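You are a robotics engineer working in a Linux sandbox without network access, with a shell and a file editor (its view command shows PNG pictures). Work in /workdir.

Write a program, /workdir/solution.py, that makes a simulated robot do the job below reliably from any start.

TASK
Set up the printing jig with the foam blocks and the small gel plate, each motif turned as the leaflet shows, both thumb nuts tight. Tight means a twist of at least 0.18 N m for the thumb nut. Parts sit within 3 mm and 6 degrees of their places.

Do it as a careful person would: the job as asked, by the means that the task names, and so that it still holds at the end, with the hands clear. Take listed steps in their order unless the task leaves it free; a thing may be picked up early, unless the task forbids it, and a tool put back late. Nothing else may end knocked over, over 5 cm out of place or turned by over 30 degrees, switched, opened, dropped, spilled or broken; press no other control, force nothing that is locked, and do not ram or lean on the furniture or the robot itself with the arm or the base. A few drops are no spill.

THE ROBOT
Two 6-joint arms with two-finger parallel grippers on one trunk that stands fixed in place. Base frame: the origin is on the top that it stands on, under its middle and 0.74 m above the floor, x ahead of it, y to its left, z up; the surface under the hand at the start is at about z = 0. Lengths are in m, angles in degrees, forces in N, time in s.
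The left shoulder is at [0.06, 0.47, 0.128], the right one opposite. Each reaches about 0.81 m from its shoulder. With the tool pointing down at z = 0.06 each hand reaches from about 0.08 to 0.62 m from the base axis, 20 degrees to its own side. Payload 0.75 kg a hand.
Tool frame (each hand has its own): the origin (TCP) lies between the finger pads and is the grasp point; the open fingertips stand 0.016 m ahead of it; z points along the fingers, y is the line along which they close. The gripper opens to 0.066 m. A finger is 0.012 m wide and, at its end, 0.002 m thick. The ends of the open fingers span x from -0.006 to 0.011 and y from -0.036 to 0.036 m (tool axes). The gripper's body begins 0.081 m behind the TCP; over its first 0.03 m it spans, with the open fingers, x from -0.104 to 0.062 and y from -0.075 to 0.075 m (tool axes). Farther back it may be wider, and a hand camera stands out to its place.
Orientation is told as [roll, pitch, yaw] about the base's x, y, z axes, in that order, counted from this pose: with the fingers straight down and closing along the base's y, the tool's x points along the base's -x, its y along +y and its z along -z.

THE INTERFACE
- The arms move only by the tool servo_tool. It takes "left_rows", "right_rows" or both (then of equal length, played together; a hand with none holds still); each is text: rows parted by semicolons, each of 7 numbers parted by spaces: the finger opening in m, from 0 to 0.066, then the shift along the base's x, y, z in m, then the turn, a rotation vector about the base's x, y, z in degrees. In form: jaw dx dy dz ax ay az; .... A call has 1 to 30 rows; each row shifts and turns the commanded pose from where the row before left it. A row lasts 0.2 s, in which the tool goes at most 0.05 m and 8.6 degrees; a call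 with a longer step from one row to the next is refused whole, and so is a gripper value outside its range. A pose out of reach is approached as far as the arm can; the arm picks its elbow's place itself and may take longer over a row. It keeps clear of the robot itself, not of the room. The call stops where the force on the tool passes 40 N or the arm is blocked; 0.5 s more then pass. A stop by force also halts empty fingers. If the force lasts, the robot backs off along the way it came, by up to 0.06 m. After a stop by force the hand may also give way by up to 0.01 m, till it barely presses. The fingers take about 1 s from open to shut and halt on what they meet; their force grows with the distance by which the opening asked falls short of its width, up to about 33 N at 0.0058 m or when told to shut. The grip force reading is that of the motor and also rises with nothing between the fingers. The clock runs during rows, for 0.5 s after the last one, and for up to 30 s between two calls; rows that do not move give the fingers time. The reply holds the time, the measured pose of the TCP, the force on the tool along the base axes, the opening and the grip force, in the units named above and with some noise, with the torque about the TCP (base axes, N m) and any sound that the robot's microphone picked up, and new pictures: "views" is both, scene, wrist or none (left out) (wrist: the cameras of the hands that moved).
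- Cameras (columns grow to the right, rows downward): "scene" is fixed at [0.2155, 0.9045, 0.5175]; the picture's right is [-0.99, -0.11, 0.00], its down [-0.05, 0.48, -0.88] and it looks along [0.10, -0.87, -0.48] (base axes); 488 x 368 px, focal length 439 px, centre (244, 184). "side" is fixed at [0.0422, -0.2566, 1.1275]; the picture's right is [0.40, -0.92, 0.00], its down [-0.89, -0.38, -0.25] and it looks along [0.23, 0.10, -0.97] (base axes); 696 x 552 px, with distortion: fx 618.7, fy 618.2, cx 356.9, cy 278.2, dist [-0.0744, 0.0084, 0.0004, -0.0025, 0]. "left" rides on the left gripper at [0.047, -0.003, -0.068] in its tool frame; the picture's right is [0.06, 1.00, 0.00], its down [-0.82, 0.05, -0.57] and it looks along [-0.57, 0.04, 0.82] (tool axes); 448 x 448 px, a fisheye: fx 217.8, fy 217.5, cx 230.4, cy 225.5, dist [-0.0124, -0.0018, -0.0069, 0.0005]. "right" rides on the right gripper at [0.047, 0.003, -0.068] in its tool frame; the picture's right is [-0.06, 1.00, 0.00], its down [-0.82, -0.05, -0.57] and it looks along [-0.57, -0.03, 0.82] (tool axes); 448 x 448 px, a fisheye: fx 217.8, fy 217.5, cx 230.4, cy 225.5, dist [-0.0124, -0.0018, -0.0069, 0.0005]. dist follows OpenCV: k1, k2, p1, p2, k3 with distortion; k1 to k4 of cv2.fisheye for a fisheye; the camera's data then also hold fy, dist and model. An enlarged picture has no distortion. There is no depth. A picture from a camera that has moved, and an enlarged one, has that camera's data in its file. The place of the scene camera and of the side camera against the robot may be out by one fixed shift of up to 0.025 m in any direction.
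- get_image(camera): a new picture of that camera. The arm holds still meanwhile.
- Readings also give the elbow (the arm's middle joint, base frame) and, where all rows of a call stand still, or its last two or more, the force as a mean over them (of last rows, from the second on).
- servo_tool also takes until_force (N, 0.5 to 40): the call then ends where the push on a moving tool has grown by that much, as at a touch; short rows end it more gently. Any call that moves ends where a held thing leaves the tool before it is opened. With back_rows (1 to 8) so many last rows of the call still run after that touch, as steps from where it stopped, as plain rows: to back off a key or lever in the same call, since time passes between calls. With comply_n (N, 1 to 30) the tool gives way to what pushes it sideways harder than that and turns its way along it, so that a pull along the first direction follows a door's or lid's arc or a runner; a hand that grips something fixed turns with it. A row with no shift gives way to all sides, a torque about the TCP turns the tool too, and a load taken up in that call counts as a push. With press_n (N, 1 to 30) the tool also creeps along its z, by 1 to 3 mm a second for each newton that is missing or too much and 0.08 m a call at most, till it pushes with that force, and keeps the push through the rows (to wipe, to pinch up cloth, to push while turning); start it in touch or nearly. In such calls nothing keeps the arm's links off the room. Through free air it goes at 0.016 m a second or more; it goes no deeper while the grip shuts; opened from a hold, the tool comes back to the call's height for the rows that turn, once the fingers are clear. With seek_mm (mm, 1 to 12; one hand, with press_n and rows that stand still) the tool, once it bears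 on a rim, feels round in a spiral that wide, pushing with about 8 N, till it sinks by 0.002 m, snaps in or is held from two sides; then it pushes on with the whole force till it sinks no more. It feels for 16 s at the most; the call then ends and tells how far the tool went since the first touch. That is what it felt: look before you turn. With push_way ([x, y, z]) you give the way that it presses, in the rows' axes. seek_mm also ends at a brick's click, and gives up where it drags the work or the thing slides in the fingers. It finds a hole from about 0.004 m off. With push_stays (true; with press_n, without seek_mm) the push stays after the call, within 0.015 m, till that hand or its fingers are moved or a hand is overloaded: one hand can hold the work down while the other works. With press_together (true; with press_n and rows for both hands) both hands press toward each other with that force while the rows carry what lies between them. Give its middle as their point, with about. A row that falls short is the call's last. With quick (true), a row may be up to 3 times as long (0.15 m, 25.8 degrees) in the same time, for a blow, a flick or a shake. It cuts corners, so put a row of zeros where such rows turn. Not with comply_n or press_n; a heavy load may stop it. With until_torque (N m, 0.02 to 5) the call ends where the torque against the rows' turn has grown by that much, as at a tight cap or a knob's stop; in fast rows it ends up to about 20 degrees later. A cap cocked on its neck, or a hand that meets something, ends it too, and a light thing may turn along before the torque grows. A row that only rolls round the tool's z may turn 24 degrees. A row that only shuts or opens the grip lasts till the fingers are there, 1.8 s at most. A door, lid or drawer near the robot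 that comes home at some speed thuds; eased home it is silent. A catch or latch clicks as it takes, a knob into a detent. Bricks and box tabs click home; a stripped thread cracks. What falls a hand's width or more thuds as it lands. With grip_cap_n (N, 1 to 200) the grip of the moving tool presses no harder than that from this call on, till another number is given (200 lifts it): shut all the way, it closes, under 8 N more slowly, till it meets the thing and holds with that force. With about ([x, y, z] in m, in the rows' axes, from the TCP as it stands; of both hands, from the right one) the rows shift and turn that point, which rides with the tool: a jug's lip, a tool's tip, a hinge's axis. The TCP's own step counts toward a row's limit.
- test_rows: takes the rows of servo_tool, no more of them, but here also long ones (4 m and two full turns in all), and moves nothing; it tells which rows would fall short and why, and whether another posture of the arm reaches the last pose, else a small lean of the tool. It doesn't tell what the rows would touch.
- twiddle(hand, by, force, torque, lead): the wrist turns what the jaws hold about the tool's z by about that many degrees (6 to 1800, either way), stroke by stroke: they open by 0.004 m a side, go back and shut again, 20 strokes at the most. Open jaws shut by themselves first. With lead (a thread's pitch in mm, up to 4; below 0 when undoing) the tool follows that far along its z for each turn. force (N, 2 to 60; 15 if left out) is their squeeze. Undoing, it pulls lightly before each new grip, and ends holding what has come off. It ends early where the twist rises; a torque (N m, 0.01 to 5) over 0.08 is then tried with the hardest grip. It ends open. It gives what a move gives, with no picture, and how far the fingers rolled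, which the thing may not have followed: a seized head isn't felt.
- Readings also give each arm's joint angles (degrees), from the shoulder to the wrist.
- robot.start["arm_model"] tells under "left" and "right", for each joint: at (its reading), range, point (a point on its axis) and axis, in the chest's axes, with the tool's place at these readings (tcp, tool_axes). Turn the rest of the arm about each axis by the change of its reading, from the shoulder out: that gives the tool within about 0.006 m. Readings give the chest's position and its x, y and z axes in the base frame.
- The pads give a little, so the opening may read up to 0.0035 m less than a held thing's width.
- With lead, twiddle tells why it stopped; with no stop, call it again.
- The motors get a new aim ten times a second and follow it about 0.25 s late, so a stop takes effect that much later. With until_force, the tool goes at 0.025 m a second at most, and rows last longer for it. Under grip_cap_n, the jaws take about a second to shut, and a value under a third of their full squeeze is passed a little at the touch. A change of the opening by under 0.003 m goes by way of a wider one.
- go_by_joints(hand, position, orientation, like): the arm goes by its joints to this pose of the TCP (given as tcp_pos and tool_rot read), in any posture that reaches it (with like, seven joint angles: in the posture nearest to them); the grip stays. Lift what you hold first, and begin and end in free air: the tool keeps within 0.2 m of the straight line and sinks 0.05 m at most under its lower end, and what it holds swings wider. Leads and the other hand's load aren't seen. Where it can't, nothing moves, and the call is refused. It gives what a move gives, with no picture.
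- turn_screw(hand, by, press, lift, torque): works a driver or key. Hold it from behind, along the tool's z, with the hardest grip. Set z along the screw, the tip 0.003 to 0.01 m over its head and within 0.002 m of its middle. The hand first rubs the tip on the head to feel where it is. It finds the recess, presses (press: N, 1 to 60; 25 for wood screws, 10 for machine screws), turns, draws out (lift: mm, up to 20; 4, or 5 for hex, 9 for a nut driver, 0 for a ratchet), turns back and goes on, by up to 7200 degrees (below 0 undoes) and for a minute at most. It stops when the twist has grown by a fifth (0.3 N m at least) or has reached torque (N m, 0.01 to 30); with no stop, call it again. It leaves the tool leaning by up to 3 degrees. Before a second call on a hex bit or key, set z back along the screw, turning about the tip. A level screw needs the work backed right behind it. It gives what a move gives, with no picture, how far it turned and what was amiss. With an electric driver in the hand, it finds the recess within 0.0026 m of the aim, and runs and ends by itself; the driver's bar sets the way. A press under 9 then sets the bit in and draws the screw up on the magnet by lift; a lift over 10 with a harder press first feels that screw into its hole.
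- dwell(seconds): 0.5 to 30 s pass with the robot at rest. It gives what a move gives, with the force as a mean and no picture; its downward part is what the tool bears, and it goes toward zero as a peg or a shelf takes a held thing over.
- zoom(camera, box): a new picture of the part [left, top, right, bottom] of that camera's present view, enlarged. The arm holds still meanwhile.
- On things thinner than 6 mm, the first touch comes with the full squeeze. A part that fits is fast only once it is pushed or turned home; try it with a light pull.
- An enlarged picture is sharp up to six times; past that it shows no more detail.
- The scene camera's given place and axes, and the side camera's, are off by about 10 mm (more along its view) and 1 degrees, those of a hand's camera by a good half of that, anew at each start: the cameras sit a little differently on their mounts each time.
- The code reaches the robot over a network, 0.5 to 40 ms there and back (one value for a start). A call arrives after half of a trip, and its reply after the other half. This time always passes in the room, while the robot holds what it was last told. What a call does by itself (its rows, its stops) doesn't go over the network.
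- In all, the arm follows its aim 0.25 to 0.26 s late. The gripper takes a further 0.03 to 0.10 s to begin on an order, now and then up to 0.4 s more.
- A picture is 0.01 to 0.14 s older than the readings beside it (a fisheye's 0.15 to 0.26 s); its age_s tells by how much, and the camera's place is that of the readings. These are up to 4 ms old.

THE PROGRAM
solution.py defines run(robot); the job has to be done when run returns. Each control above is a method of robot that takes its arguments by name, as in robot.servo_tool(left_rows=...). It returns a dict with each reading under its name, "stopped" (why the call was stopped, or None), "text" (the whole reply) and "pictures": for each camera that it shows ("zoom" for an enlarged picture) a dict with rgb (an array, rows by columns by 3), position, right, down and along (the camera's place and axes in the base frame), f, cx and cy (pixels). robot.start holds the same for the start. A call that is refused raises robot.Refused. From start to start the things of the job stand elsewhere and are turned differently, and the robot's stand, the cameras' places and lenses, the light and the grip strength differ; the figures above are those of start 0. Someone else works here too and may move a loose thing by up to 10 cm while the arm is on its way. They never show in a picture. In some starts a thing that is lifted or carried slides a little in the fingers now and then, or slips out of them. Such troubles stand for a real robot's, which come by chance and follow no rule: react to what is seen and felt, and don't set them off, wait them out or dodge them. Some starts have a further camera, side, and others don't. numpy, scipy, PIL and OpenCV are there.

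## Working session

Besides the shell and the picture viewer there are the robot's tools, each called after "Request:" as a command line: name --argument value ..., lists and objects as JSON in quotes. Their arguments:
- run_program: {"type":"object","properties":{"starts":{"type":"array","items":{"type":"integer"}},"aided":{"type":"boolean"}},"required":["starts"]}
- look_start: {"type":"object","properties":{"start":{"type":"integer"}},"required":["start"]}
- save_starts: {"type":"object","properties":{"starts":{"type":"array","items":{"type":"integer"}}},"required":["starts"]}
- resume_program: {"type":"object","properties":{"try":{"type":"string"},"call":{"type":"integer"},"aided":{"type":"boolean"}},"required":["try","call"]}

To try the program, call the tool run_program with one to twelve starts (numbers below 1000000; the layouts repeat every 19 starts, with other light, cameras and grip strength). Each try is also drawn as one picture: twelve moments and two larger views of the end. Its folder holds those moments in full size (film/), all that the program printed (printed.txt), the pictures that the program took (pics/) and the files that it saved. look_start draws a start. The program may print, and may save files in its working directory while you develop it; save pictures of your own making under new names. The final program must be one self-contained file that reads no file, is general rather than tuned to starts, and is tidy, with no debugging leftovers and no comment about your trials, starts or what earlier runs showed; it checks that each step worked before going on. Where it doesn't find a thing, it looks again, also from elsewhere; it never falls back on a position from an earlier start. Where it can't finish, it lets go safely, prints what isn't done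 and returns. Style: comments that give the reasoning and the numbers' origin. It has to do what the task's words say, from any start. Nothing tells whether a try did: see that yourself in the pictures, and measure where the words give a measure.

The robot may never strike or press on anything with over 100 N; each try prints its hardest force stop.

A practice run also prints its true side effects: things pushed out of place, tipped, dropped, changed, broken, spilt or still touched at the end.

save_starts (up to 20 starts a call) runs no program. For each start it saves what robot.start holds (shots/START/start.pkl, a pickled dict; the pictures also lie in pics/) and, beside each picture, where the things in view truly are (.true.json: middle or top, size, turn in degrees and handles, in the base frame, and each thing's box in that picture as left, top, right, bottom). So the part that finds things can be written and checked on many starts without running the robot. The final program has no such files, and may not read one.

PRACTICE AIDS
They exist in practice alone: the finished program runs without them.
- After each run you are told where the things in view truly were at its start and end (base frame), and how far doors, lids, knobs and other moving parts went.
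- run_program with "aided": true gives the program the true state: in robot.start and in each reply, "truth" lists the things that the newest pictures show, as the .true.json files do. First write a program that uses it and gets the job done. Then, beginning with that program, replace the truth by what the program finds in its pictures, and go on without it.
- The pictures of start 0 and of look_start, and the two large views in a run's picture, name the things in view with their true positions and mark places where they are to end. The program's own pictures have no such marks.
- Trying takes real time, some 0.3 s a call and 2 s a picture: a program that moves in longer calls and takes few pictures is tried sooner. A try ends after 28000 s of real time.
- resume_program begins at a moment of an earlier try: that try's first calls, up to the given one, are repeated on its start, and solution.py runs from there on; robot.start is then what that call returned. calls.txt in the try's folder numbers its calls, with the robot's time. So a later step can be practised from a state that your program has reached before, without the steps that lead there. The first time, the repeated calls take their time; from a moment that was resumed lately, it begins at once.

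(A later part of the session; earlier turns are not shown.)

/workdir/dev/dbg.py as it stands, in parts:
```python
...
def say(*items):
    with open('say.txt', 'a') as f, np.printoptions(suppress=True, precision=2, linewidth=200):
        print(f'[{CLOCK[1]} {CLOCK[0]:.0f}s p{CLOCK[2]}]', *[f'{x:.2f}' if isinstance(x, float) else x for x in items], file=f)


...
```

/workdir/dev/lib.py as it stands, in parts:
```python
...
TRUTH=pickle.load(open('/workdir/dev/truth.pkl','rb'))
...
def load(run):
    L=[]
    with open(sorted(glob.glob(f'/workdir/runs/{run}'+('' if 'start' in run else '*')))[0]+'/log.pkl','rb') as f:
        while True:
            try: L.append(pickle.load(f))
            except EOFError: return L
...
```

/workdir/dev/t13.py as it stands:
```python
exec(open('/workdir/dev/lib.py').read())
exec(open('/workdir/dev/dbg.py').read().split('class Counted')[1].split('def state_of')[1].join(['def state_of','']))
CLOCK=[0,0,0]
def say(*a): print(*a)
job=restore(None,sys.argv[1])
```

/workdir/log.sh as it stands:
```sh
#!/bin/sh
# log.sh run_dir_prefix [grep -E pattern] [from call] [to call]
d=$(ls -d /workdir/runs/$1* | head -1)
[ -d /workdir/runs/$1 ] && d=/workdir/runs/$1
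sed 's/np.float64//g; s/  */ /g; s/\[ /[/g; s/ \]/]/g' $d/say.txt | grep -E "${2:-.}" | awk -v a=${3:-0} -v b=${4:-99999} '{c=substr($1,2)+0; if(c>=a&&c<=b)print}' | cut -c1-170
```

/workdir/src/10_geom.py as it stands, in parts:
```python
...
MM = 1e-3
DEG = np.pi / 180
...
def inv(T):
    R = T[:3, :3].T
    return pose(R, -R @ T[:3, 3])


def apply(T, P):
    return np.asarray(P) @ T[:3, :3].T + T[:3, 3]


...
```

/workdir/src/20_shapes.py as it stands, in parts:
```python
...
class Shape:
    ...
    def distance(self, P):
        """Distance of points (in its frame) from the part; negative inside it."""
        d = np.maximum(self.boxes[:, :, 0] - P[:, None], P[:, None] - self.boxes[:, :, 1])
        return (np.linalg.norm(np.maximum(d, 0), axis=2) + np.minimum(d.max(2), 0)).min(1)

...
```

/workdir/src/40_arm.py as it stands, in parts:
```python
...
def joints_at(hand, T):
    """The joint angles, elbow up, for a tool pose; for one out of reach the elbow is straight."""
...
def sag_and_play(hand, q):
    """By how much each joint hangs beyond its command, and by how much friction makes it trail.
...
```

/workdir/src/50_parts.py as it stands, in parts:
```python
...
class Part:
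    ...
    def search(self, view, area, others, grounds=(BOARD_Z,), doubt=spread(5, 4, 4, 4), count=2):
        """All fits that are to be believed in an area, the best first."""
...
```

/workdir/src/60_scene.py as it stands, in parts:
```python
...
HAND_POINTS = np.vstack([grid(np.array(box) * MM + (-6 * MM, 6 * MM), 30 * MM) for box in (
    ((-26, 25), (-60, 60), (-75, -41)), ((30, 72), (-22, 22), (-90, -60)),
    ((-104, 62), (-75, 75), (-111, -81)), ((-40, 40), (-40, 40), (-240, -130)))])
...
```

```bash
cd /workdir; ./log.sh 029_start20 '.' 155 180; echo; ./log.sh 029_start30 '.' 184 205; echo;  ./log.sh 029_start22 '.' 170 202; echo; ./log.sh 029_start31 '.' 130 145; for s in 20 22 30 31; do sed -n 1,3p runs/029_start$s/calls.txt | cut -c1-200; done
```

```text
[156 319s p44] poke [-86.4 34. 4.5] -> [-85.84 35.84 10.45]
[157 321s p44] plan gel ('left', 90, 20, 10.5) 5.88 True
[160 332s p45] seen gel [-2.35 3.56 -1.11] [-2.71 -2.37 5.86] tilt 3.04 z 16.62 0.07
[163 337s p45] grip [-0.2 1.26 -0.24] width 55.20
[164 339s p45] STOPPED stopped in row 8 (left hand): the held thing left the tool; the commanded pose is now the measured one
[164 339s p45] SETBACK stopped in row 8 (left hand): the held thing left the tool; the commanded pose is now the measured one
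[167 345s p46] spot gel 1 (array([261.13, 503.9 , 18.95]), 18, 6, (0.74))
[167 345s p46] plan gel ('left', 90, 20, 10.5) 5.88 True
[169 350s p47] seen gel [-0.96 4.74 -0.33] [0.43 0.91 -2.12] tilt 3.06 z 16.86 0.07
[172 354s p47] grip [-0.13 -0.36 -1.13] width 55.60
[175 366s p48] hold gel 210 0.61 [-0.06 0.63 0.14] [0.47 0.39 0.27] tip in part [-0.47 -3.42 -0.65] w 55.60
[176 368s p48] at [-4. -3. 11.5] -> [-4.04 -4.03 10.56] [-2.5 5.96 -0.44] drop 0.00
[177 370s p48] at [-4. 4. 11.5] -> [-4.66 0.59 8.9] [-2.8 6.34 -0.24] drop 0.00
[178 370s p48] at [-4. 2.5 8.] -> [-4.37 0.45 7.73] [-0.29 6.2 -0.13] drop 0.00
[179 372s p48] at [5. 1.5 8.] -> [0.98 0.54 5.22] [-0.4 6.96 0.18] drop 0.00
[180 373s p48] at [4.5 1. 2.5] -> [1. 0.51 3.79] [-0.33 4.52 0.18] drop 0.00

[186 406s p47] seen frame [-0.34 0.52 -0.01] [-0.72 2.1 0.58] tilt 0.28 z 22.11 0.03
[188 410s p47] settle [0.92 1.46 1.59]
[189 411s p47] settle [0.52 1.36 1.29]
[191 413s p47] grip [-0.78 0.55 -0.42] width 13.40
[192 416s p47] STOPPED stopped in row 8 (right hand): the held thing left the tool; the commanded pose is now the measured one
[192 416s p47] SETBACK stopped in row 8 (right hand): the held thing left the tool; the commanded pose is now the measured one
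[195 421s p48] spot frame 1 (array([388.5 , -309.82, 21.54]), -90, 0, (0.8))
[195 421s p48] plan frame ('right', 0, 0, 14) 0.00 True
[197 427s p49] seen frame [-0.01 0.58 -0.02] [-0.38 1.24 0.61] tilt 0.33 z 22.15 0.03
[200 433s p49] grip [-0.73 0.36 0.31] width 13.30
[202 437s p50] hold frame 141 0.81 [0.1 -0.2 0.14] [-0.84 -0.72 -0.13] tip in part [1.83 70.72 3.68] w 13.30
[202 437s p50] doubt jig 391 0.70
[203 441s p50] at [0. 0. 26.] -> [-0.51 -1.34 22.64] [-0.15 0.24 0.07] drop 0.00
[204 442s p50] at [0. 0. 19.] -> [-0.43 -0.05 16.92] [-0.14 -0.16 0.1] drop 0.00
[205 444s p50] at [0. 0. 8.] -> [-0.81 -0.74 5.5] [-0.14 -0.05 0.14] drop 0.00

[170 371s p46] plan gel ('left', 270, 0, 16) 27.75 [160. -40. 13.]
[172 377s p47] seen gel [-0.12 3.37 -0.2] [-3.37 -1.83 -1.84] tilt 2.19 z 18.65 0.07
[174 380s p47] settle [1.38 -0.69 0.82]
[176 382s p47] grip [-0.25 -0.15 -0.69] width 55.80
[177 384s p47] STOPPED stopped in row 8 (left hand): the held thing left the tool; the commanded pose is now the measured one
[177 384s p47] SETBACK stopped in row 8 (left hand): the held thing left the tool; the commanded pose is now the measured one
[180 387s p48] spot gel 1 (array([405.21, 342.18, 17.41]), 65, 2, (0.73))
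[180 387s p48] plan gel ('left', 270, 0, 16) 28.91 [160. -40. 13.]
[182 391s p49] seen gel [1.98 -1.95 -0.26] [-2.57 0.06 0.55] tilt 1.66 z 18.04 0.07
[184 394s p49] settle [0.63 -1.54 0.64]
[186 396s p49] grip [-0.1 0.51 -0.35] width 55.50
[187 398s p49] STOPPED stopped in row 8 (left hand): the held thing left the tool; the commanded pose is now the measured one
[187 398s p49] SETBACK stopped in row 8 (left hand): the held thing left the tool; the commanded pose is now the measured one
[190 401s p50] spot gel 1 (array([404.84, 344.79, 16.25]), 65, 0, (0.74))
[190 401s p50] plan gel ('left', 270, 0, 16) 29.19 [160. -40. 13.]
[192 404s p51] seen gel [1.3 -0.43 -0.32] [-3.04 0.74 1.64] tilt 1.75 z 17.90 0.07
[195 409s p51] grip [-0.36 0.65 -0.16] width 55.50
[197 414s p52] hold gel 204 0.64 [-0.7 0.37 0.21] [-0.01 -0.27 0.02] tip in part [0.05 -0.04 -7.38] w 55.50
[200 419s p52] plan gel ('right', 90, 0, 10.5) 2.75 True

[130 284s p38] PLACED boat [0.52 -0.67 0.] [0.54 0.61 -0.22]
[130 284s p38] plan moon ('left', 0, 0, 5) 9.25 True
[132 292s p39] seen moon [-0.92 1.95 0.56] [0.64 0.71 -1.7] tilt 11.09 z 21.19 0.05
[135 297s p39] grip [-1.13 -0.08 -1.16] width 38.60
[136 302s p39] STOPPED stopped in row 21 (left hand): the held thing left the tool; the commanded pose is now the measured one
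[136 302s p39] SETBACK stopped in row 21 (left hand): the held thing left the tool; the commanded pose is now the measured one
[139 306s p40] spot moon 3 (array([264.01, 147.16, 26.06]), 6, 1, (0.86))
[139 306s p40] plan moon ('left', 0, 0, 5) 9.25 True
[141 314s p41] review found bar [346.54 148.48 27.11] 0.81 [351.38 149.09 26.34]
[141 314s p41] seen moon [-0.62 0.15 0.2] [0.21 -0.07 -0.62] tilt 1.06 z 25.43 0.05
[143 317s p41] settle [0.59 -1.38 1.73]
[144 318s p41] settle [0.58 -1.28 1.33]
1 3.8 s servo_tool
2 7.1 s servo_tool
3 7.2 s get_image
1 3.8 s servo_tool
2 7.1 s servo_tool
3 7.1 s get_image
1 3.6 s servo_tool
2 7.0 s servo_tool
3 7.0 s get_image
1 2.4 s servo_tool
2 6.5 s servo_tool
3 6.6 s get_image
```

```bash
cd /workdir; cat > dev/t16.py <<'E'
import sys
exec(open('/workdir/dev/t13.py').read())
L=load('029_start22')
print('board',job.scene.board, TRUTH[3]['white work board'], TRUTH[3]['leaflet'])
arm=job.arms[1]
for e in L:
    if e[0]=='rows' and 505<=e[2]<=519:
        cmd,tool=e[5],e[6]
        P=apply(tool,HAND_POINTS); shape,T=job.scene.fixed[3]
        d=shape.distance(apply(inv(T),P)); i=d.argmin()
        print(e[2],'q',joints_at('right',tool)/DEG,'tool',tool[:3,3]/MM,'cmd-tool',(cmd-tool)[:3,3]/MM,'leaflet',round(d[i]/MM,1),HAND_POINTS[i]/MM)
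E
python3 dev/t16.py runs/029_start22/state_9_335.pkl; python3 - <<'E'
import cv2,numpy as np
a=[cv2.imread(f'/workdir/runs/029_start22/film/{n}.png') for n in('08_763s','09_893s','10_1044s')]
print(a[0].shape)
a=[cv2.resize(x[60:300,80:330],None,fx=2,fy=2,interpolation=cv2.INTER_CUBIC) for x in a]
cv2.imwrite('/workdir/dev/s.png',np.hstack(a))
E
```

```text
board [ 0.48 -0.05] {'name': 'white work board', 'centre': [0.473, -0.048, 0.007], 'size': [0.92, 0.54, 0.014], 'yaw': -90.0, 'tilt': 0, 'foot_top_z': [0.0, 0.014], 'box': [191, 212, 473, 375]} {'name': 'leaflet', 'centre': [0.622, -0.048, 0.139], 'size': [0.42, 0.193, 0.265], 'yaw': -90.0, 'tilt': 0, 'foot_top_z': [0.006, 0.271], 'box': [252, 176, 369, 299]}
505 q [ 52.74  57.77  23.86 -16.39  87.99  53.  ] tool [478.57 -12.91  92.51] cmd-tool [-1.6   8.39  9.14] leaflet 88.6 [-110.   81.  -75.]
506 q [ 42.38  58.53  23.81  16.92  87.52 -55.95] tool [477.62 -10.27  85.48] cmd-tool [ 1.75  5.87 13.13] leaflet 39.4 [ 68. -81. -75.]
508 q [ 42.35  57.21  27.    16.7   85.48 -56.37] tool [478.08 -11.44  82.21] cmd-tool [ 0.26  8.01 26.39] leaflet 37.9 [ 68. -81. -75.]
509 q [ 42.32  56.56  31.68  17.17  81.59 -57.64] tool [477.65 -10.64  64.8 ] cmd-tool [ 1.16  7.89 25.88] leaflet 27.4 [ 68. -81. -75.]
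510 q [ 42.3   56.59  33.35  17.13  80.58 -58.11] tool [476.62 -12.32  55.25] cmd-tool [ 1.52  8.99 19.09] leaflet 22.3 [ 68. -81. -75.]
511 q [ 42.32  56.91  30.92  16.94  82.01 -57.58] tool [478.57 -10.86  64.92] cmd-tool [-0.97  8.99  9.12] leaflet 27.0 [ 68. -81. -75.]
512 q [ 42.45  56.81  29.85  16.58  82.56 -57.3 ] tool [479.32  -9.67  71.62] cmd-tool [-2.37  8.42 17.7 ] leaflet 31.3 [ 68. -81. -75.]
513 q [ 42.63  56.67  30.01  16.87  82.84 -57.38] tool [476.24  -8.56  72.2 ] cmd-tool [ 2.85  7.49 18.84] leaflet 33.1 [ 68. -81. -75.]
514 q [ 44.47  48.23  46.33  11.47  68.3  -33.92] tool [477.77  -8.07  72.08] cmd-tool [-1.09  7.29 14.34] leaflet 50.2 [ 31. -66. -35.]
515 q [47.22 45.61 51.33  1.86 62.69 -4.9 ] tool [479.27  -8.47  71.7 ] cmd-tool [-2.74  7.42 13.71] leaflet 53.3 [-110.  -81.  -75.]
516 q [49.94 46.69 49.35 -8.14 65.08 24.57] tool [480.26 -10.16  71.38] cmd-tool [-3.88  9.22 -2.68] leaflet 56.6 [-110.  -81.  -75.]
517 q [ 52.36  53.09  37.3  -15.86  76.74  50.92] tool [480.9  -11.31  70.96] cmd-tool [-4.9   9.97 -3.43] leaflet 76.0 [-110.  -81.  -75.]
518 q [ 52.6   54.98  33.7  -16.59  79.6   54.48] tool [481.35 -11.4   70.6 ] cmd-tool [-5.39  9.97 -3.24] leaflet 77.5 [-110.   81.  -75.]
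519 q [ 52.66  54.93  32.49 -16.8   80.67  54.64] tool [481.61 -11.35  77.81] cmd-tool [-1.16  8.14  8.55] leaflet 81.9 [-110.   81.  -75.]
(400, 640, 3)
```

View /workdir/dev/s.png

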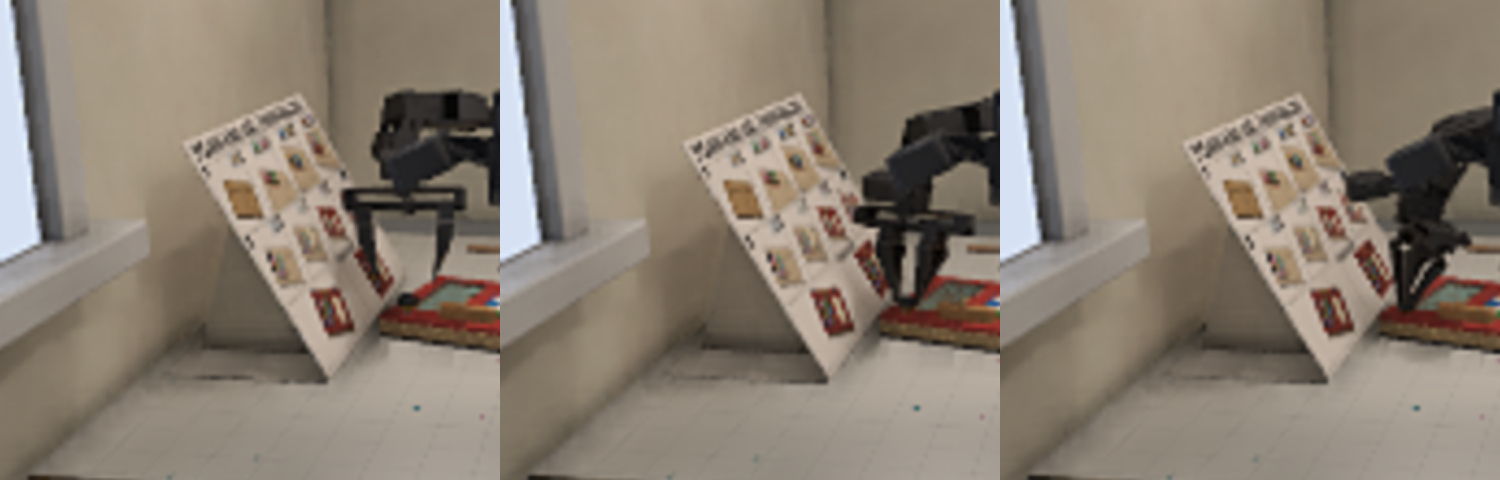

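```bash
cd /workdir; cat > dev/t16.py <<'E'
import sys
exec(open('/workdir/dev/t13.py').read())
L=load('029_start22')
arm=job.arms[1]
for e in L:
    if e[0]=='rows' and (507<=e[2]<=514 or 337<=e[2]<=342 or 523<=e[2]<=527 or 432<=e[2]<=437):
        cmd,tool=e[5],e[6]
        q=joints_at('right',tool)-arm.offsets; c=joints_at('right',cmd); sag,play=sag_and_play('right',q)
        print(e[2],e[4],'q',q[:5]/DEG,'cmd+sag-q',(c+sag-q)[:5]/DEG,'z',round(tool[2,3]/MM,1))
print(sag/DEG,play/DEG)
E
python3 dev/t16.py runs/029_start22/state_9_335.pkl; ./log.sh 029_start22 'settle|grip' 336 560 | head -60
```

```text
337 35 q [ 76.62  62.71  11.63   2.3  104.72] cmd+sag-q [ 0.8   1.63  0.14 -1.95  6.63] z 204.1
338 14 q [17.71 25.08 89.52  8.52 46.41] cmd+sag-q [ 0.16  0.82 -0.87  0.43  0.19] z 61.6
340 4 q [18.   26.64 89.39  7.71 43.79] cmd+sag-q [ 0.34  0.42  1.07 -0.18 -0.59] z 50.9
341 5 q [17.97 27.66 90.71  8.06 40.83] cmd+sag-q [ 0.38  0.99  0.91 -0.02 -0.35] z 37.4
342 3 q [17.99 27.64 90.69  8.21 41.22] cmd+sag-q [-0.02  0.02  0.01 -0.15 -0.39] z 37.2
432 4 q [42.29 56.67 27.74 18.88 84.23] cmd+sag-q [ 0.06 -1.06  1.03 -0.16 -0.53] z 85.6
433 6 q [42.28 55.86 33.15 18.91 79.77] cmd+sag-q [ 0.26 -0.85  0.22 -0.15  0.09] z 65.4
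434 3 q [42.3  55.65 33.71 19.   79.78] cmd+sag-q [-0.02  0.2  -0.56 -0.09 -0.  ] z 64.4
435 3 q [44.38 48.64 46.95 12.89 67.75] cmd+sag-q [ 0.3  -1.13  1.33 -0.14 -1.39] z 64.5
436 3 q [47.23 45.9  52.1   3.48 62.27] cmd+sag-q [ 0.21 -0.88  0.85 -0.06 -1.02] z 64.3
437 3 q [49.99 47.1  49.97 -6.07 64.61] cmd+sag-q [ 0.32  1.09 -0.23 -0.43 -0.37] z 63.8
508 3 q [42.34 57.13 27.39 18.54 84.34] cmd+sag-q [-0.1  -0.72  0.15  0.07 -0.1 ] z 82.2
509 6 q [42.32 56.47 32.07 19.01 80.45] cmd+sag-q [-0.08 -0.76  0.29 -0.16 -0.14] z 64.8
510 2 q [42.3  56.51 33.74 18.97 79.44] cmd+sag-q [ 0.01  0.76 -1.52 -0.32  0.86] z 55.2
511 2 q [42.31 56.83 31.3  18.78 80.87] cmd+sag-q [ 0.12  0.74  0.39 -0.13 -0.41] z 64.9
512 2 q [42.45 56.73 30.24 18.42 81.42] cmd+sag-q [ 0.07 -0.91  2.12  0.23 -1.11] z 71.6
513 3 q [42.63 56.59 30.4  18.71 81.7 ] cmd+sag-q [-0.18  0.13 -0.17 -0.29 -0.28] z 72.2
514 3 q [44.47 48.15 46.72 13.31 67.16] cmd+sag-q [ 0.19 -0.16  1.01 -0.54 -0.6 ] z 72.1
523 3 q [42.27 56.56 28.66 18.82 83.1 ] cmd+sag-q [ 0.19 -0.41 -0.66 -0.25  0.79] z 82.0
524 5 q [42.4  56.54 32.46 18.84 79.86] cmd+sag-q [ 0.23 -0.79  0.27 -0.13  0.13] z 62.0
525 3 q [42.53 56.28 32.98 18.79 79.71] cmd+sag-q [-0.12  0.26 -0.52  0.05  0.15] z 61.8
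526 3 q [44.39 48.66 47.57 13.31 66.5 ] cmd+sag-q [ 0.28 -0.78  0.33 -0.5  -0.14] z 61.9
527 3 q [47.22 46.37 51.78  3.64 61.74] cmd+sag-q [ 0.22 -1.    0.84 -0.17 -0.52] z 61.8
[ 0.    1.29  0.53 -0.04  0.16  0.  ] [0.28 0.9  0.33 0.1  0.08 0.26]
[341 724s p71] grip [-4.23 -1.13 -3.9] width 38.90
[347 733s p72] settle [0.88 0.78 3.12]
[348 734s p72] settle [0.61 0.01 2.03]
[349 735s p72] settle [0.74 0.39 1.62]
[351 738s p72] grip [0.69 0.87 -1.22] width 23.80
[354 744s p73] settle [0.65 -1.56 -2.16]
[355 745s p73] settle [1.49 -0.48 -2.37]
[356 746s p73] settle [-0.75 0.61 -2.46]
[371 769s p74] grip [1.18 1.33 1.25] width 23.40
[383 789s p75] grip [0.58 1.9 1.96] width 23.60
[394 807s p76] settle [-0.08 0.84 3.93]
[395 808s p76] settle [-1.29 0.18 -5.53]
[396 808s p76] settle [-1.07 -0.15 4.26]
[398 811s p76] grip [-1.39 0.87 -1.26] width 24.30
[410 830s p77] grip [1.11 1.13 -1.08] width 24.50
[422 851s p78] grip [1.07 1.03 0.19] width 24.20
[434 871s p79] grip [0.7 1.09 0.39] width 23.40
[446 892s p80] grip [-1.32 1.47 -2.2] width 24.00
[457 911s p81] settle [0.78 0.9 1.26]
[458 912s p81] settle [-0.41 -1.25 -1.11]
[460 914s p81] grip [-0.4 1.23 -0.58] width 23.90
[472 934s p82] grip [-0.81 1.38 -1.46] width 24.40
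[483 954s p83] settle [-0.09 -0.11 2.08]
[485 957s p83] grip [-1.64 1.75 -4.04] width 24.80
[496 976s p84] settle [-0.21 1.86 1.67]
[498 978s p84] grip [1.22 1.1 3.52] width 24.10
[509 998s p85] settle [-0.57 0.42 1.8]
[510 998s p85] settle [-1.72 -1.4 -7.77]
[511 999s p85] settle [0.38 0.15 1.91]
[513 1002s p85] grip [-5.64 1.64 -7.73] width 23.00
[525 1021s p86] grip [-0.53 1.46 1.92] width 23.90
[537 1041s p87] grip [-0.27 2.12 -0.18] width 24.80
[549 1060s p88] grip [-0.33 1.21 -0.59] width 24.30
```

```bash
cd /workdir; for d in runs/029*; do echo == $(basename $d); ./log.sh $(basename $d) 'ON STUD|screw' | cut -d' ' -f1,4-; done; python3 - <<'E'
import glob,re,numpy as np
seq=[];cur=[]
for f in glob.glob('/workdir/runs/029*/say.txt'):
    cur=[]
    for l in open(f):
        v=lambda: np.array(re.search(r'\] +(?:settle|grip) \[([^\]]*)\]',l).group(1).split(),float)
        if ' settle ' in l: cur.append(np.linalg.norm(v()))
        elif '] grip ' in l: seq.append((cur,v())); cur=[]
        else: cur=[]
for k in range(4):
    s=[x for x in seq if len(x[0])==k]
    if s: print(k,len(s),'settle errs',np.round(np.mean([x[0] for x in s],0),2) if k else '', 'grip rms',np.sqrt(np.mean([x[1]**2 for x in s],0)).round(2),'max',np.abs([x[1] for x in s]).max(0))
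E
```

```text
== 029_start20
[236 ON STUD -0.70 0 [-0.42 0.51 10.4] [0.57 0.36 6.82] [-1.73 -1.32 4.77] pull 0.40 w 23.70
[238 screw ('right', 0, 0, 8) 332
[427 ON STUD -0.70 0 [-1.64 -1.45 12.55] [-0.1 -0.86 3.69] [0. -1.71 2.71] pull 0.32 w 24.20
[429 screw ('left', 0, 0, 8) 332
== 029_start22
[364 ON STUD -0.70 0 [-5.03 0.51 8.76] [-3.37 1.77 5.44] [-1.91 0.27 5.11] pull 0.22 w 23.80
[366 screw ('right', 0, -20, 8) 104
== 029_start23
== 029_start25
[240 ON STUD -0.70 0 [-1.63 0.64 10.62] [-0.69 1.58 4.44] [-1.25 0.91 3.87] pull 0.35 w 23.60
[242 screw ('right', 0, 0, 8) 332
[412 ON STUD -0.70 0 [-0.72 0.43 10.26] [-1.88 0.76 6.92] [-1.03 -0.12 2.79] pull 0.01 w 23.60
[414 screw ('left', 0, -5, 8) 172
== 029_start27
[254 ON STUD -0.70 0 [0.11 -0.95 11.03] [-0.83 0.47 5.8] [-0.03 -1.19 2.99] pull 0.30 w 24.50
[256 screw ('right', 0, 0, 8) 332
[430 ON STUD -0.70 0 [-1.48 0.07 10.39] [-0.11 -1.01 4.3] [-0.15 -0.9 3.34] pull 2.03 w 23.80
[432 screw ('right', 0, 0, 8) 332
== 029_start28
[235 ON STUD -0.70 0 [-0.91 0.99 10.5] [0.64 -0.3 4.91] [0.76 0.44 2.78] pull 3.57 w 24.20
[262 ON STUD -1.40 0 [-1.51 0.17 12.4] [-0.83 0.03 4.76] [-1.66 0.65 2.46] pull 2.08 w 23.30
[264 screw ('right', 0, 0, 8) 332
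[440 ON STUD -0.70 0 [-0.27 -0.19 10.18] [-0.18 0.96 5.4] [0.81 0.29 4.03] pull 1.14 w 23.60
[442 screw ('right', 0, 0, 8) 332
== 029_start30
[238 ON STUD -0.70 0 [0.55 -0.99 13.59] [0.44 -2.3 4.62] [0.59 -1.87 3.87] pull 0.99 w 23.40
[240 screw ('right', 0, 0, 8) 332
[415 ON STUD -0.70 0 [-0.56 -0.11 10.62] [0.2 0.17 6.66] [2.44 -2.11 4.01] pull 0.17 w 23.50
[417 screw ('right', 0, 0, 8) 332
== 029_start31
[257 ON STUD -0.70 0 [0.04 -0.82 11.58] [-0.06 0.28 5.02] [-0.06 -0.22 3.95] pull 0.83 w 23.50
[259 screw ('left', 0, 0, 8) 332
== 029_start32
== 029_start34
[227 ON STUD -0.70 0 [-1.06 -0.36 10.29] [0.14 -0.31 6.65] [-3.54 -0.3 4.39] pull 0.63 w 23.30
[229 screw ('right', 0, 0, 8) 332
[417 ON STUD -0.70 0 [-0.76 -0.35 11.25] [0.16 -0.58 6.39] [1.27 -0.09 6.43] pull 6.18 w 24.00
[440 ON STUD -1.40 0 [-2.85 -0.22 10.72] [-1.57 -0.25 4.51] [-1.31 -1.28 3.76] pull 0.69 w 23.60
[442 screw ('left', 0, 0, 8) 332
== 029_start36
[232 ON STUD -0.70 0 [-0.62 -0.39 9.88] [0.88 -0. 5.97] [0.56 0.47 4.06] pull 7.61 w 23.70
[255 ON STUD -1.40 0 [-0.4 0.07 12.51] [-1.11 0.87 4.59] [-0.79 0.27 3.53] pull 0.32 w 23.50
[257 screw ('right', 0, 0, 8) 332
[440 ON STUD -0.70 0 [0.14 -0.12 12.17] [1.2 -0.05 6.13] [-1.5 0.41 3.91] pull 0.21 w 24.20
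[442 screw ('left', 0, 0, 8) 332
== 029_start37
[246 ON STUD -0.70 0 [-1.16 -0.02 10.29] [0.89 0.27 4.64] [0.81 0.19 3.9] pull 0.59 w 23.40
[248 screw ('right', 0, 0, 8) 332
[432 ON STUD -0.70 0 [-1.27 0.46 6.87] [-0.95 0.53 6.83] [-1.3 0.22 5.93] pull 0.19 w 24.30
[434 screw ('left', 0, -5, 8) 172
[551 screw ('left', 0, -5, 8) 196
[557 screw ('left', 0, -15, 8) 172
0 193 settle errs  grip rms [1.28 3.37 5.51] max [10.44 45.25 71.82]
1 42 settle errs [2.12] grip rms [0.83 0.83 1.33] max [1.8  1.77 4.04]
2 21 settle errs [2.69 2.46] grip rms [0.45 0.84 1.93] max [1.12 1.46 6.51]
3 17 settle errs [2.95 3.21 2.51] grip rms [1.93 0.92 2.21] max [5.64 1.64 7.73]
```

```bash
cd /workdir; ./log.sh 029_start37 '.' 425 640 | grep -v '  turn\|doubt' | cut -c1-120 | head -70
```

```text
[432 827s p71] ON STUD -0.70 0 [-1.27 0.46 6.87] [-0.95 0.53 6.83] [-1.3 0.22 5.93] pull 0.19 w 24.30
[434 830s p71] screw ('left', 0, -5, 8) 172
[437 841s p72] NUT [-0.87 -0.32 5.24] [-0.43 -2.09] expected 6.14 False
[439 847s p72] settle [0.59 -0.62 3.17]
[440 848s p72] settle [0.33 -0.36 2.87]
[442 850s p72] grip [-0.5 0.4 -6.51] width 23.50
[449 858s p72] turn 168 M 0.113 net 0.020 q5 84.25 [-0.43 0.01 10.58] 23.50
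[453 867s p73] NUT [-1.56 0.22 4.19] [-2.34 -3.] expected 4.76 False
[455 872s p73] settle [0.09 -2.18 3.93]
[456 872s p73] settle [0.4 -1.88 3.83]
[458 875s p73] grip [-0.16 0.57 -0.89] width 24.40
[465 883s p73] turn 168 M 0.137 net 0.043 q5 84.59 [-0.49 -0.6 4.06] 24.10
[469 893s p74] NUT [-1.46 0.09 3.76] [-3.73 -0.91] expected 3.71 False
[472 900s p74] grip [-0.04 0.69 -0.96] width 24.00
[479 908s p74] turn 168 M 0.139 net 0.045 q5 84.48 [-0.22 -0.98 3.62] 24.20
[483 917s p75] NUT [-1.48 -0.06 3.69] [-2.06 -4.71] expected 3.29 False
[486 925s p75] grip [-0.37 0.59 -1.18] width 23.50
[493 933s p75] turn 168 M 0.175 net 0.081 q5 84.57 [-0.02 -0.56 4.12] 23.50
[497 942s p76] NUT [-1.72 0.02 2.7] [-1.44 -2.15] expected 3.21 False
[499 948s p76] settle [-0.92 -0.87 2.16]
[500 948s p76] settle [0.3 0.65 2.65]
[501 949s p76] settle [0.24 1.28 1.26]
[503 952s p76] grip [-0.91 0.84 0.57] width 24.70
[510 960s p76] turn 168 M 0.120 net 0.026 q5 84.45 [0.2 -1.15 1.52] 24.10
[514 969s p77] NUT [-1.06 -0.2 3.07] [-1.92 -2.62] expected 2.22 False
[517 976s p77] grip [0.31 0.26 -2.33] width 24.30
[524 984s p77] turn 168 M 0.104 net 0.009 q5 84.34 [-0.5 0.16 4.37] 24.30
[528 993s p78] NUT [-1.34 -0.3 2.32] [-1.15 -2.38] expected 2.59 False
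[530 999s p78] settle [-0.94 -0.1 2.17]
[531 1000s p78] settle [-1.33 0.74 -2.33]
[533 1002s p78] grip [-1.12 0.96 -3.05] width 23.40
[540 1010s p78] turn 168 M 0.107 net 0.013 q5 84.50 [0.06 -0.41 4.56] 23.40
[545 1014s p79] NUT [-0.37 0.13 1.06] [2.52 -0.35] expected 1.84 False
[549 1024s p79] grip [9.1 3.97 -22.13] width 36.90
[551 1032s p79] SETBACK the fingers did not close on the other nut
[551 1032s p79] screw ('left', 0, -5, 8) 196
[553 1034s p80] NUT [-0.62 -0.07 2.69] [1.05 -0.55] expected 1.06 False
[555 1038s p80] grip [10.44 45.25 -71.82] width 37.20
[557 1040s p80] SETBACK the fingers did not close on the other nut
[557 1040s p80] screw ('left', 0, -15, 8) 172
[559 1046s p81] NUT [-0.97 -0.19 2.47] [-0.84 -4.26] expected 2.69 False
[561 1052s p81] settle [0.26 1.39 2.03]
[563 1054s p81] grip [0.48 0.32 3.15] width 24.60
[570 1062s p81] turn 168 M 0.021 net -0.071 q5 87.93 [0.52 -0.72 -1.14] 24.30
[574 1072s p82] NUT [-1.06 0.19 1.4] [-0.12 -2.01] expected 1.99 False
[576 1077s p82] settle [-0.3 -1.28 3.66]
[577 1078s p82] settle [0.47 -1.22 2.75]
[578 1078s p82] settle [-0.17 -0.06 2.34]
[580 1081s p82] grip [0.03 0.31 -1.9] width 24.40
[587 1088s p82] turn 168 M 0.078 net -0.012 q5 87.80 [-0.59 0.14 2.19] 24.30
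[593 1104s p84] spot other nut 1 (array([432.69, 24.76, 53.95]), 0, 0, (0.83))
[594 1112s p84] NUT [-1.57 -0.93 2.83] [0.73 -0.71] expected 0.92 False
[596 1115s p84] settle [-0.11 0.27 2.87]
[598 1118s p84] grip [0.03 0.86 -1.3] width 23.60
[605 1126s p84] turn 168 M 0.068 net -0.021 q5 87.82 [-0.49 0.02 3.33] 23.40
[609 1136s p85] NUT [-0.73 -0.08 0.95] [-0.47 -0.3] expected 2.35 False
[611 1141s p85] settle [-0.53 -0.27 2.7]
[613 1143s p85] grip [0.68 0.34 -0.16] width 24.40
[620 1151s p85] turn 168 M 0.089 net 0.004 q5 87.74 [-0.53 -0.14 0.17] 24.20
[624 1161s p86] NUT [-0.79 -0. 0.48] [-0.65 -2.41] expected 0.47 False
[626 1166s p86] settle [0.93 -0.06 3.72]
[627 1167s p86] settle [0.83 -0.16 3.83]
[629 1169s p86] grip [0.29 0.33 -0.17] width 24.40
[630 1170s p86] turn 24 M 0.304 net 0.219 q5 -67.13 [-0.37 -0.63 0.28] 24.40
[632 1172s p86] turn 52 M 0.410 net 0.323 q5 -38.27 [0.03 1.99 0.12] 23.10
[633 1173s p86] turn 56 M 0.441 net 0.354 q5 -34.10 [0.24 2.16 0.14] 23.10
[637 1181s p87] NUT [-0.74 0.19 0.02] [3.17 2.04] expected 0.00 True
[638 1189s p87] END
```

```bash
cd /workdir; cat > dev/t16.py <<'E'
import sys
exec(open('/workdir/dev/t13.py').read())
L=load('029_start37')
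arm=job.arms[0]
for e in L:
    if e[0]=='rows' and (539<=e[2]<=561):
        cmd,tool=e[5],e[6]
        q=joints_at('left',tool)-arm.offsets; c=joints_at('left',cmd); sag,play=sag_and_play('left',q)
        print(e[2],e[4],'q',q/DEG,'cmd+sag-q',(c+sag-q)[:5]/DEG,'xyz',tool[:3,3]/MM,'c-t',(cmd-tool)[:3,3]/MM)
print(sag/DEG,play/DEG)
E
python3 dev/t16.py runs/029_start37/state_10_*.pkl
```

```text
539 3 q [-48.7   55.35  31.64  -2.37  92.93  60.59] cmd+sag-q [ 0.26  0.34  1.91 -0.02 -1.95] xyz [432.36  20.07  66.34] c-t [8.57 7.22 1.82]
540 3 q [-48.52  59.6   23.44  -3.13  98.98  84.5 ] cmd+sag-q [ 0.25 -0.66  3.85  0.12 -2.99] xyz [431.32  20.27  66.09] c-t [8.35 7.87 2.01]
541 3 q [-48.45  61.9   17.94  -3.28 102.48  84.57] cmd+sag-q [-0.07 -2.3   5.5   0.15 -3.5 ] xyz [431.75  20.28  70.98] c-t [ 5.61  6.09 10.46]
542 2 q [-48.46  62.6   15.    -3.42 104.82  84.6 ] cmd+sag-q [ 0.01 -0.7   2.94  0.14 -2.34] xyz [430.38  21.22  78.99] c-t [7.22 5.36 7.38]
543 31 q [-48.48  63.92  11.24  -3.56 107.26  84.61] cmd+sag-q [-3.17 -4.45 13.76 10.93 -9.44] xyz [429.28  21.79  84.68] c-t [11.53  7.35 -8.67]
544 31 q [-48.47  63.92  11.24  -3.56 107.26  84.62] cmd+sag-q [-3.18 -4.45 13.76 10.93 -9.44] xyz [429.34  21.84  84.67] c-t [11.47  7.31 -8.65]
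546 41 q [-48.47  63.26  13.92  -3.7  106.19  95.3 ] cmd+sag-q [ -2.93  -7.71  16.36  10.33 -10.69] xyz [427.8   22.75  77.85] c-t [10.65  9.52  9.97]
547 41 q [-48.44  51.98  36.97  -3.11  91.04  47.44] cmd+sag-q [-2.96  3.54 -6.68  9.73  4.51] xyz [427.52  25.72  72.58] c-t [10.93  6.55 15.23]
548 31 q [-47.94  62.2   14.12  -6.11 108.56 118.35] cmd+sag-q [ -3.46  -7.11  20.48  12.73 -16.94] xyz [420.75  27.06  88.83] c-t [ 18.03   4.88 -18.99]
549 31 q [-47.95  63.22  13.27  -6.18 108.02 118.63] cmd+sag-q [ -3.45  -8.13  21.33  12.81 -16.39] xyz [422.43  24.53  82.66] c-t [ 16.34   7.41 -12.82]
550 21 q [-52.02  44.27  41.77   4.44  91.03 -40.09] cmd+sag-q [  4.06  18.88 -28.5  -10.8   17.09] xyz [412.95  28.87 123.3 ] c-t [ 14.85   2.23 -25.76]
551 23 q [ -52.91   58.43   11.24    5.21  116.73 -129.94] cmd+sag-q [  0.89 -11.37  20.53  -0.72 -17.97] xyz [397.74  36.91 140.47] c-t [21.3  -1.15 22.62]
552 15 q [ -51.91   55.44   20.59    1.77  114.37 -174.85] cmd+sag-q [  1.08   2.5    4.45   4.7  -14.61] xyz [390.64  44.03 124.85] c-t [ 50.43  -6.56 -34.45]
554 20 q [ -51.74   55.63   18.66    1.67  115.63 -175.28] cmd+sag-q [  1.05   4.96   4.92   4.33 -16.79] xyz [391.5   45.04 132.49] c-t [ 52.65 -11.47 -61.65]
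555 24 q [ -51.7    56.4    16.82    1.64  116.4  -175.33] cmd+sag-q [  1.02   4.19   6.76   4.36 -17.56] xyz [392.33  44.34 133.91] c-t [ 51.82 -10.77 -63.07]
556 12 q [ -51.67   55.55   20.41    1.59  114.65 -175.38] cmd+sag-q [-0.03  0.85 -3.59  0.05  1.74] xyz [391.58  45.53 124.75] c-t [ 5.27  6.23 23.48]
557 2 q [ -51.62   55.45   20.68    1.71  114.68 -175.37] cmd+sag-q [-0.06  2.51 -4.4  -0.11  2.33] xyz [391.89  46.63 124.52] c-t [ 4.57  5.81 11.77]
558 27 q [-54.37  57.64  24.61  16.23  99.56 -87.52] cmd+sag-q [ 0.15  1.02 -0.71 -0.06  0.03] xyz [435.29  26.46  85.96] c-t [ 8.05  6.77 10.17]
560 3 q [-54.38  57.96  25.04  16.29  98.33 -87.35] cmd+sag-q [-0.46  1.62 -1.29  0.08  0.83] xyz [437.14  24.24  80.58] c-t [2.7  4.2  7.18]
561 5 q [-54.51  56.91  30.15  16.27  94.95 -88.61] cmd+sag-q [-0.33 -0.18 -0.74 -0.16  0.34] xyz [435.1   25.29  64.61] c-t [ 4.56  2.81 22.38]
[ 0.    1.32  0.53 -0.2  -0.01  0.  ] [0.28 0.91 0.33 0.1  0.08 0.26]
```

```bash
cd /workdir; cp solution.py dev/solution_029.py; cat > solution.py <<'E'
def run(robot):
    def show(r):
        print(repr(r['stopped']), r['clock'], r['right_tcp_pos'], r['right_joint angles']); print(r['text'][:420]); print(sorted(r)); print()
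    show(robot.servo_tool(right_rows='; '.join(['0.066 0 0 -0.02 0 0 0'] * 5)))
    show(robot.servo_tool(right_rows='; '.join(['0.066 0.02 0 0 0 0 0'] * 20 + ['0.066 -0.02 0 0 0 0 0'] * 10)))
    show(robot.servo_tool(right_rows='0.066 0 0 0 0 0 0'))
    show(robot.servo_tool(right_rows='; '.join(['0.066 -0.02 0 0 0 0 0'] * 5)))
    show(robot.servo_tool(right_rows='; '.join(['0.066 0.004 0 0 0 0 0'] * 26)))
    show(robot.servo_tool(right_rows='; '.join(['0.066 0.001 0 0 0 0 0'] * 6)))
    show(robot.servo_tool(right_rows='; '.join(['0.066 -0.02 0 0 0 0 0'] * 5)))
E
```

```text
(no output)
```

Request:
run_program --starts '[0]'

```text
start 0: the program ran to its end; ended at 16 s after 7 calls; force stops 0; side effects: none; picture: runs/030_start0/film.png
truly, at the start (base frame, m): printing jig middle [0.3, -0.103, 0.025], turned -177.0 degrees; pink heart block middle [0.427, 0.321, 0.017], turned -86.0 degrees; green tree block middle [0.175, 0.126, 0.013], turned -61.0 degrees; yellow house block middle [0.466, 0.013, 0.017], turned -150.0 degrees; blue fish block middle [0.51, 0.285, 0.017], turned 111.0 degrees; purple moon block middle [0.24, 0.208, 0.017], turned -34.0 degrees; orange boat block middle [0.4, 0.162, 0.017], turned -149.0 degrees; black lock bar middle [0.279, 0.354, 0.016], turned 100.0 degrees; small gel plate middle [0.358, 0.436, 0.015], turned -78.0 degrees; red paper frame middle [0.28, -0.363, 0.025], turned -175.0 degrees; thumb nut middle [0.501, -0.53, 0.012], turned 6.0 degrees; thumb nut middle [0.505, -0.304, 0.014], turned 75.0 degrees; white work board middle [0.473, -0.048, 0.007], turned -90.0 degrees; leaflet middle [0.622, -0.048, 0.139], turned -90.0 degrees
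truly, at the end (base frame, m): printing jig middle [0.3, -0.103, 0.025], turned -177.0 degrees; pink heart block middle [0.427, 0.321, 0.017], turned -86.0 degrees; green tree block middle [0.175, 0.126, 0.013], turned -61.0 degrees; yellow house block middle [0.466, 0.013, 0.017], turned -150.0 degrees; blue fish block middle [0.51, 0.285, 0.017], turned 111.0 degrees; purple moon block middle [0.24, 0.208, 0.017], turned -34.0 degrees; orange boat block middle [0.4, 0.162, 0.017], turned -149.0 degrees; black lock bar middle [0.279, 0.354, 0.016], turned 100.0 degrees; small gel plate middle [0.358, 0.436, 0.015], turned -78.0 degrees; red paper frame middle [0.28, -0.363, 0.025], turned -175.0 degrees; thumb nut middle [0.501, -0.53, 0.012], turned 6.0 degrees; thumb nut middle [0.505, -0.304, 0.014], turned 75.0 degrees; white work board middle [0.473, -0.048, 0.007], turned -90.0 degrees; leaflet middle [0.622, -0.048, 0.139], turned -90.0 degrees
0.3081]
right_tcp_pos: [0.5508, -0.2796, 0.2195]
right_tool_rot: [-0.5, 1.2, 0.1]
right_ft_force: [-6.1, -1.3, -1.4]
right_moment: [0.0
['chest axes', 'chest position', 'clock', 'left_elbow', 'left_ft_force', 'left_grip_width', 'left_gripper_force', 'left_joint angles', 'left_moment', 'left_tcp_pos', 'left_tool_rot', 'pictures', 'right hand out of reach, approached as far as the arm can', "right joints allow a turn about the tool's z of", 'right_elbow', 'right_ft_force', 'right_grip_width', 'right_gripper_force', 'right_joint angles', 'right_moment', 'right_tcp_pos', 'right_tool_rot', 'stopped', 'text']

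None 14.0 [0.552, -0.2793, 0.2185] [21.2, 47.7, 0.0, 16.1, 0.0, 117.3, 21.0]
clock: 14.0
left_tcp_pos: [0.3504, 0.0356, 0.2164]
left_tool_rot: [1.0, 1.0, -0.5]
left_ft_force: [-0.8, 1.3, -0.5]
left_moment: [-0.01, -0.06, 0.01]
left_grip_width: 0.0658
left_gripper_force: 0.1
left_joint angles: [56.1, 42.9, 0.0, 25.8, 0.4, 112.7, 55.7]
left_elbow: [0.1991, 0.2642, 0.3081]
right_tcp_pos: [0.552, -0.2793, 0.2185]
right_tool_rot: [-0.4, 1.0, 0.2]
right_ft_force: [-1.6, 0.4, 1.3]
right_moment: [0.0
['chest axes', 'chest position', 'clock', 'left_elbow', 'left_ft_force', 'left_grip_width', 'left_gripper_force', 'left_joint angles', 'left_moment', 'left_tcp_pos', 'left_tool_rot', 'pictures', 'right hand out of reach, approached as far as the arm can', "right joints allow a turn about the tool's z of", 'right_elbow', 'right_ft_force', 'right_grip_width', 'right_gripper_force', 'right_joint angles', 'right_moment', 'right_tcp_pos', 'right_tool_rot', 'stopped', 'text']

None 15.6 [0.4557, -0.2833, 0.2142] [25.3, 16.9, 0.0, 70.0, -0.1, 94.9, 25.0]
clock: 15.6
left_tcp_pos: [0.3504, 0.0356, 0.2164]
left_tool_rot: [1.0, 1.0, -0.5]
left_ft_force: [0.6, 0.9, -0.1]
left_moment: [-0.01, -0.01, -0.01]
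left_grip_width: 0.0658
left_gripper_force: 0.1
left_joint angles: [56.1, 42.9, 0.0, 25.8, 0.4, 112.7, 55.7]
left_elbow: [0.1991, 0.2642, 0.3081]
right_tcp_pos: [0.4557, -0.2833, 0.2142]
right_tool_rot: [-0.8, 1.6, 0.3]
right_ft_force: [8.6, 4.5, 2.5]
right_moment: [-0.
['chest axes', 'chest position', 'clock', 'left_elbow', 'left_ft_force', 'left_grip_width', 'left_gripper_force', 'left_joint angles', 'left_moment', 'left_tcp_pos', 'left_tool_rot', 'pictures', "right joints allow a turn about the tool's z of", 'right_elbow', 'right_ft_force', 'right_grip_width', 'right_gripper_force', 'right_joint angles', 'right_moment', 'right_tcp_pos', 'right_tool_rot', 'stopped', 'text']
```

```bash
cd /workdir; cp dev/solution_029.py solution.py; grep -E "^None|^'" runs/030_start0/printed.txt; grep -o "'right hand[^']*'" runs/030_start0/printed.txt; cat runs/030_start0/calls.txt
```

```text
None 1.6 [0.3099, -0.282, 0.2228] [37.0, -7.9, 0.0, 100.0, 0.0, 89.3, 36.9]
None 4.7 [0.551, -0.2812, 0.2173] [21.1, 47.2, 0.0, 17.3, 0.0, 117.1, 20.9]
None 5.4 [0.5512, -0.2808, 0.2194] [21.1, 47.3, 0.0, 16.7, 0.0, 117.2, 20.9]
None 7.0 [0.4551, -0.2833, 0.2161] [25.3, 16.8, 0.0, 69.8, 0.0, 95.2, 25.0]
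None 12.7 [0.5508, -0.2796, 0.2195] [21.2, 48.0, 0.0, 15.3, 0.0, 118.0, 21.0]
None 14.0 [0.552, -0.2793, 0.2185] [21.2, 47.7, 0.0, 16.1, 0.0, 117.3, 21.0]
None 15.6 [0.4557, -0.2833, 0.2142] [25.3, 16.9, 0.0, 70.0, -0.1, 94.9, 25.0]
'right hand out of reach, approached as far as the arm can'
'right hand out of reach, approached as far as the arm can'
'right hand out of reach, approached as far as the arm can'
1 1.6 s servo_tool
2 4.7 s servo_tool
3 5.4 s servo_tool
4 7.0 s servo_tool
5 12.7 s servo_tool
6 14.0 s servo_tool
7 15.6 s servo_tool
```

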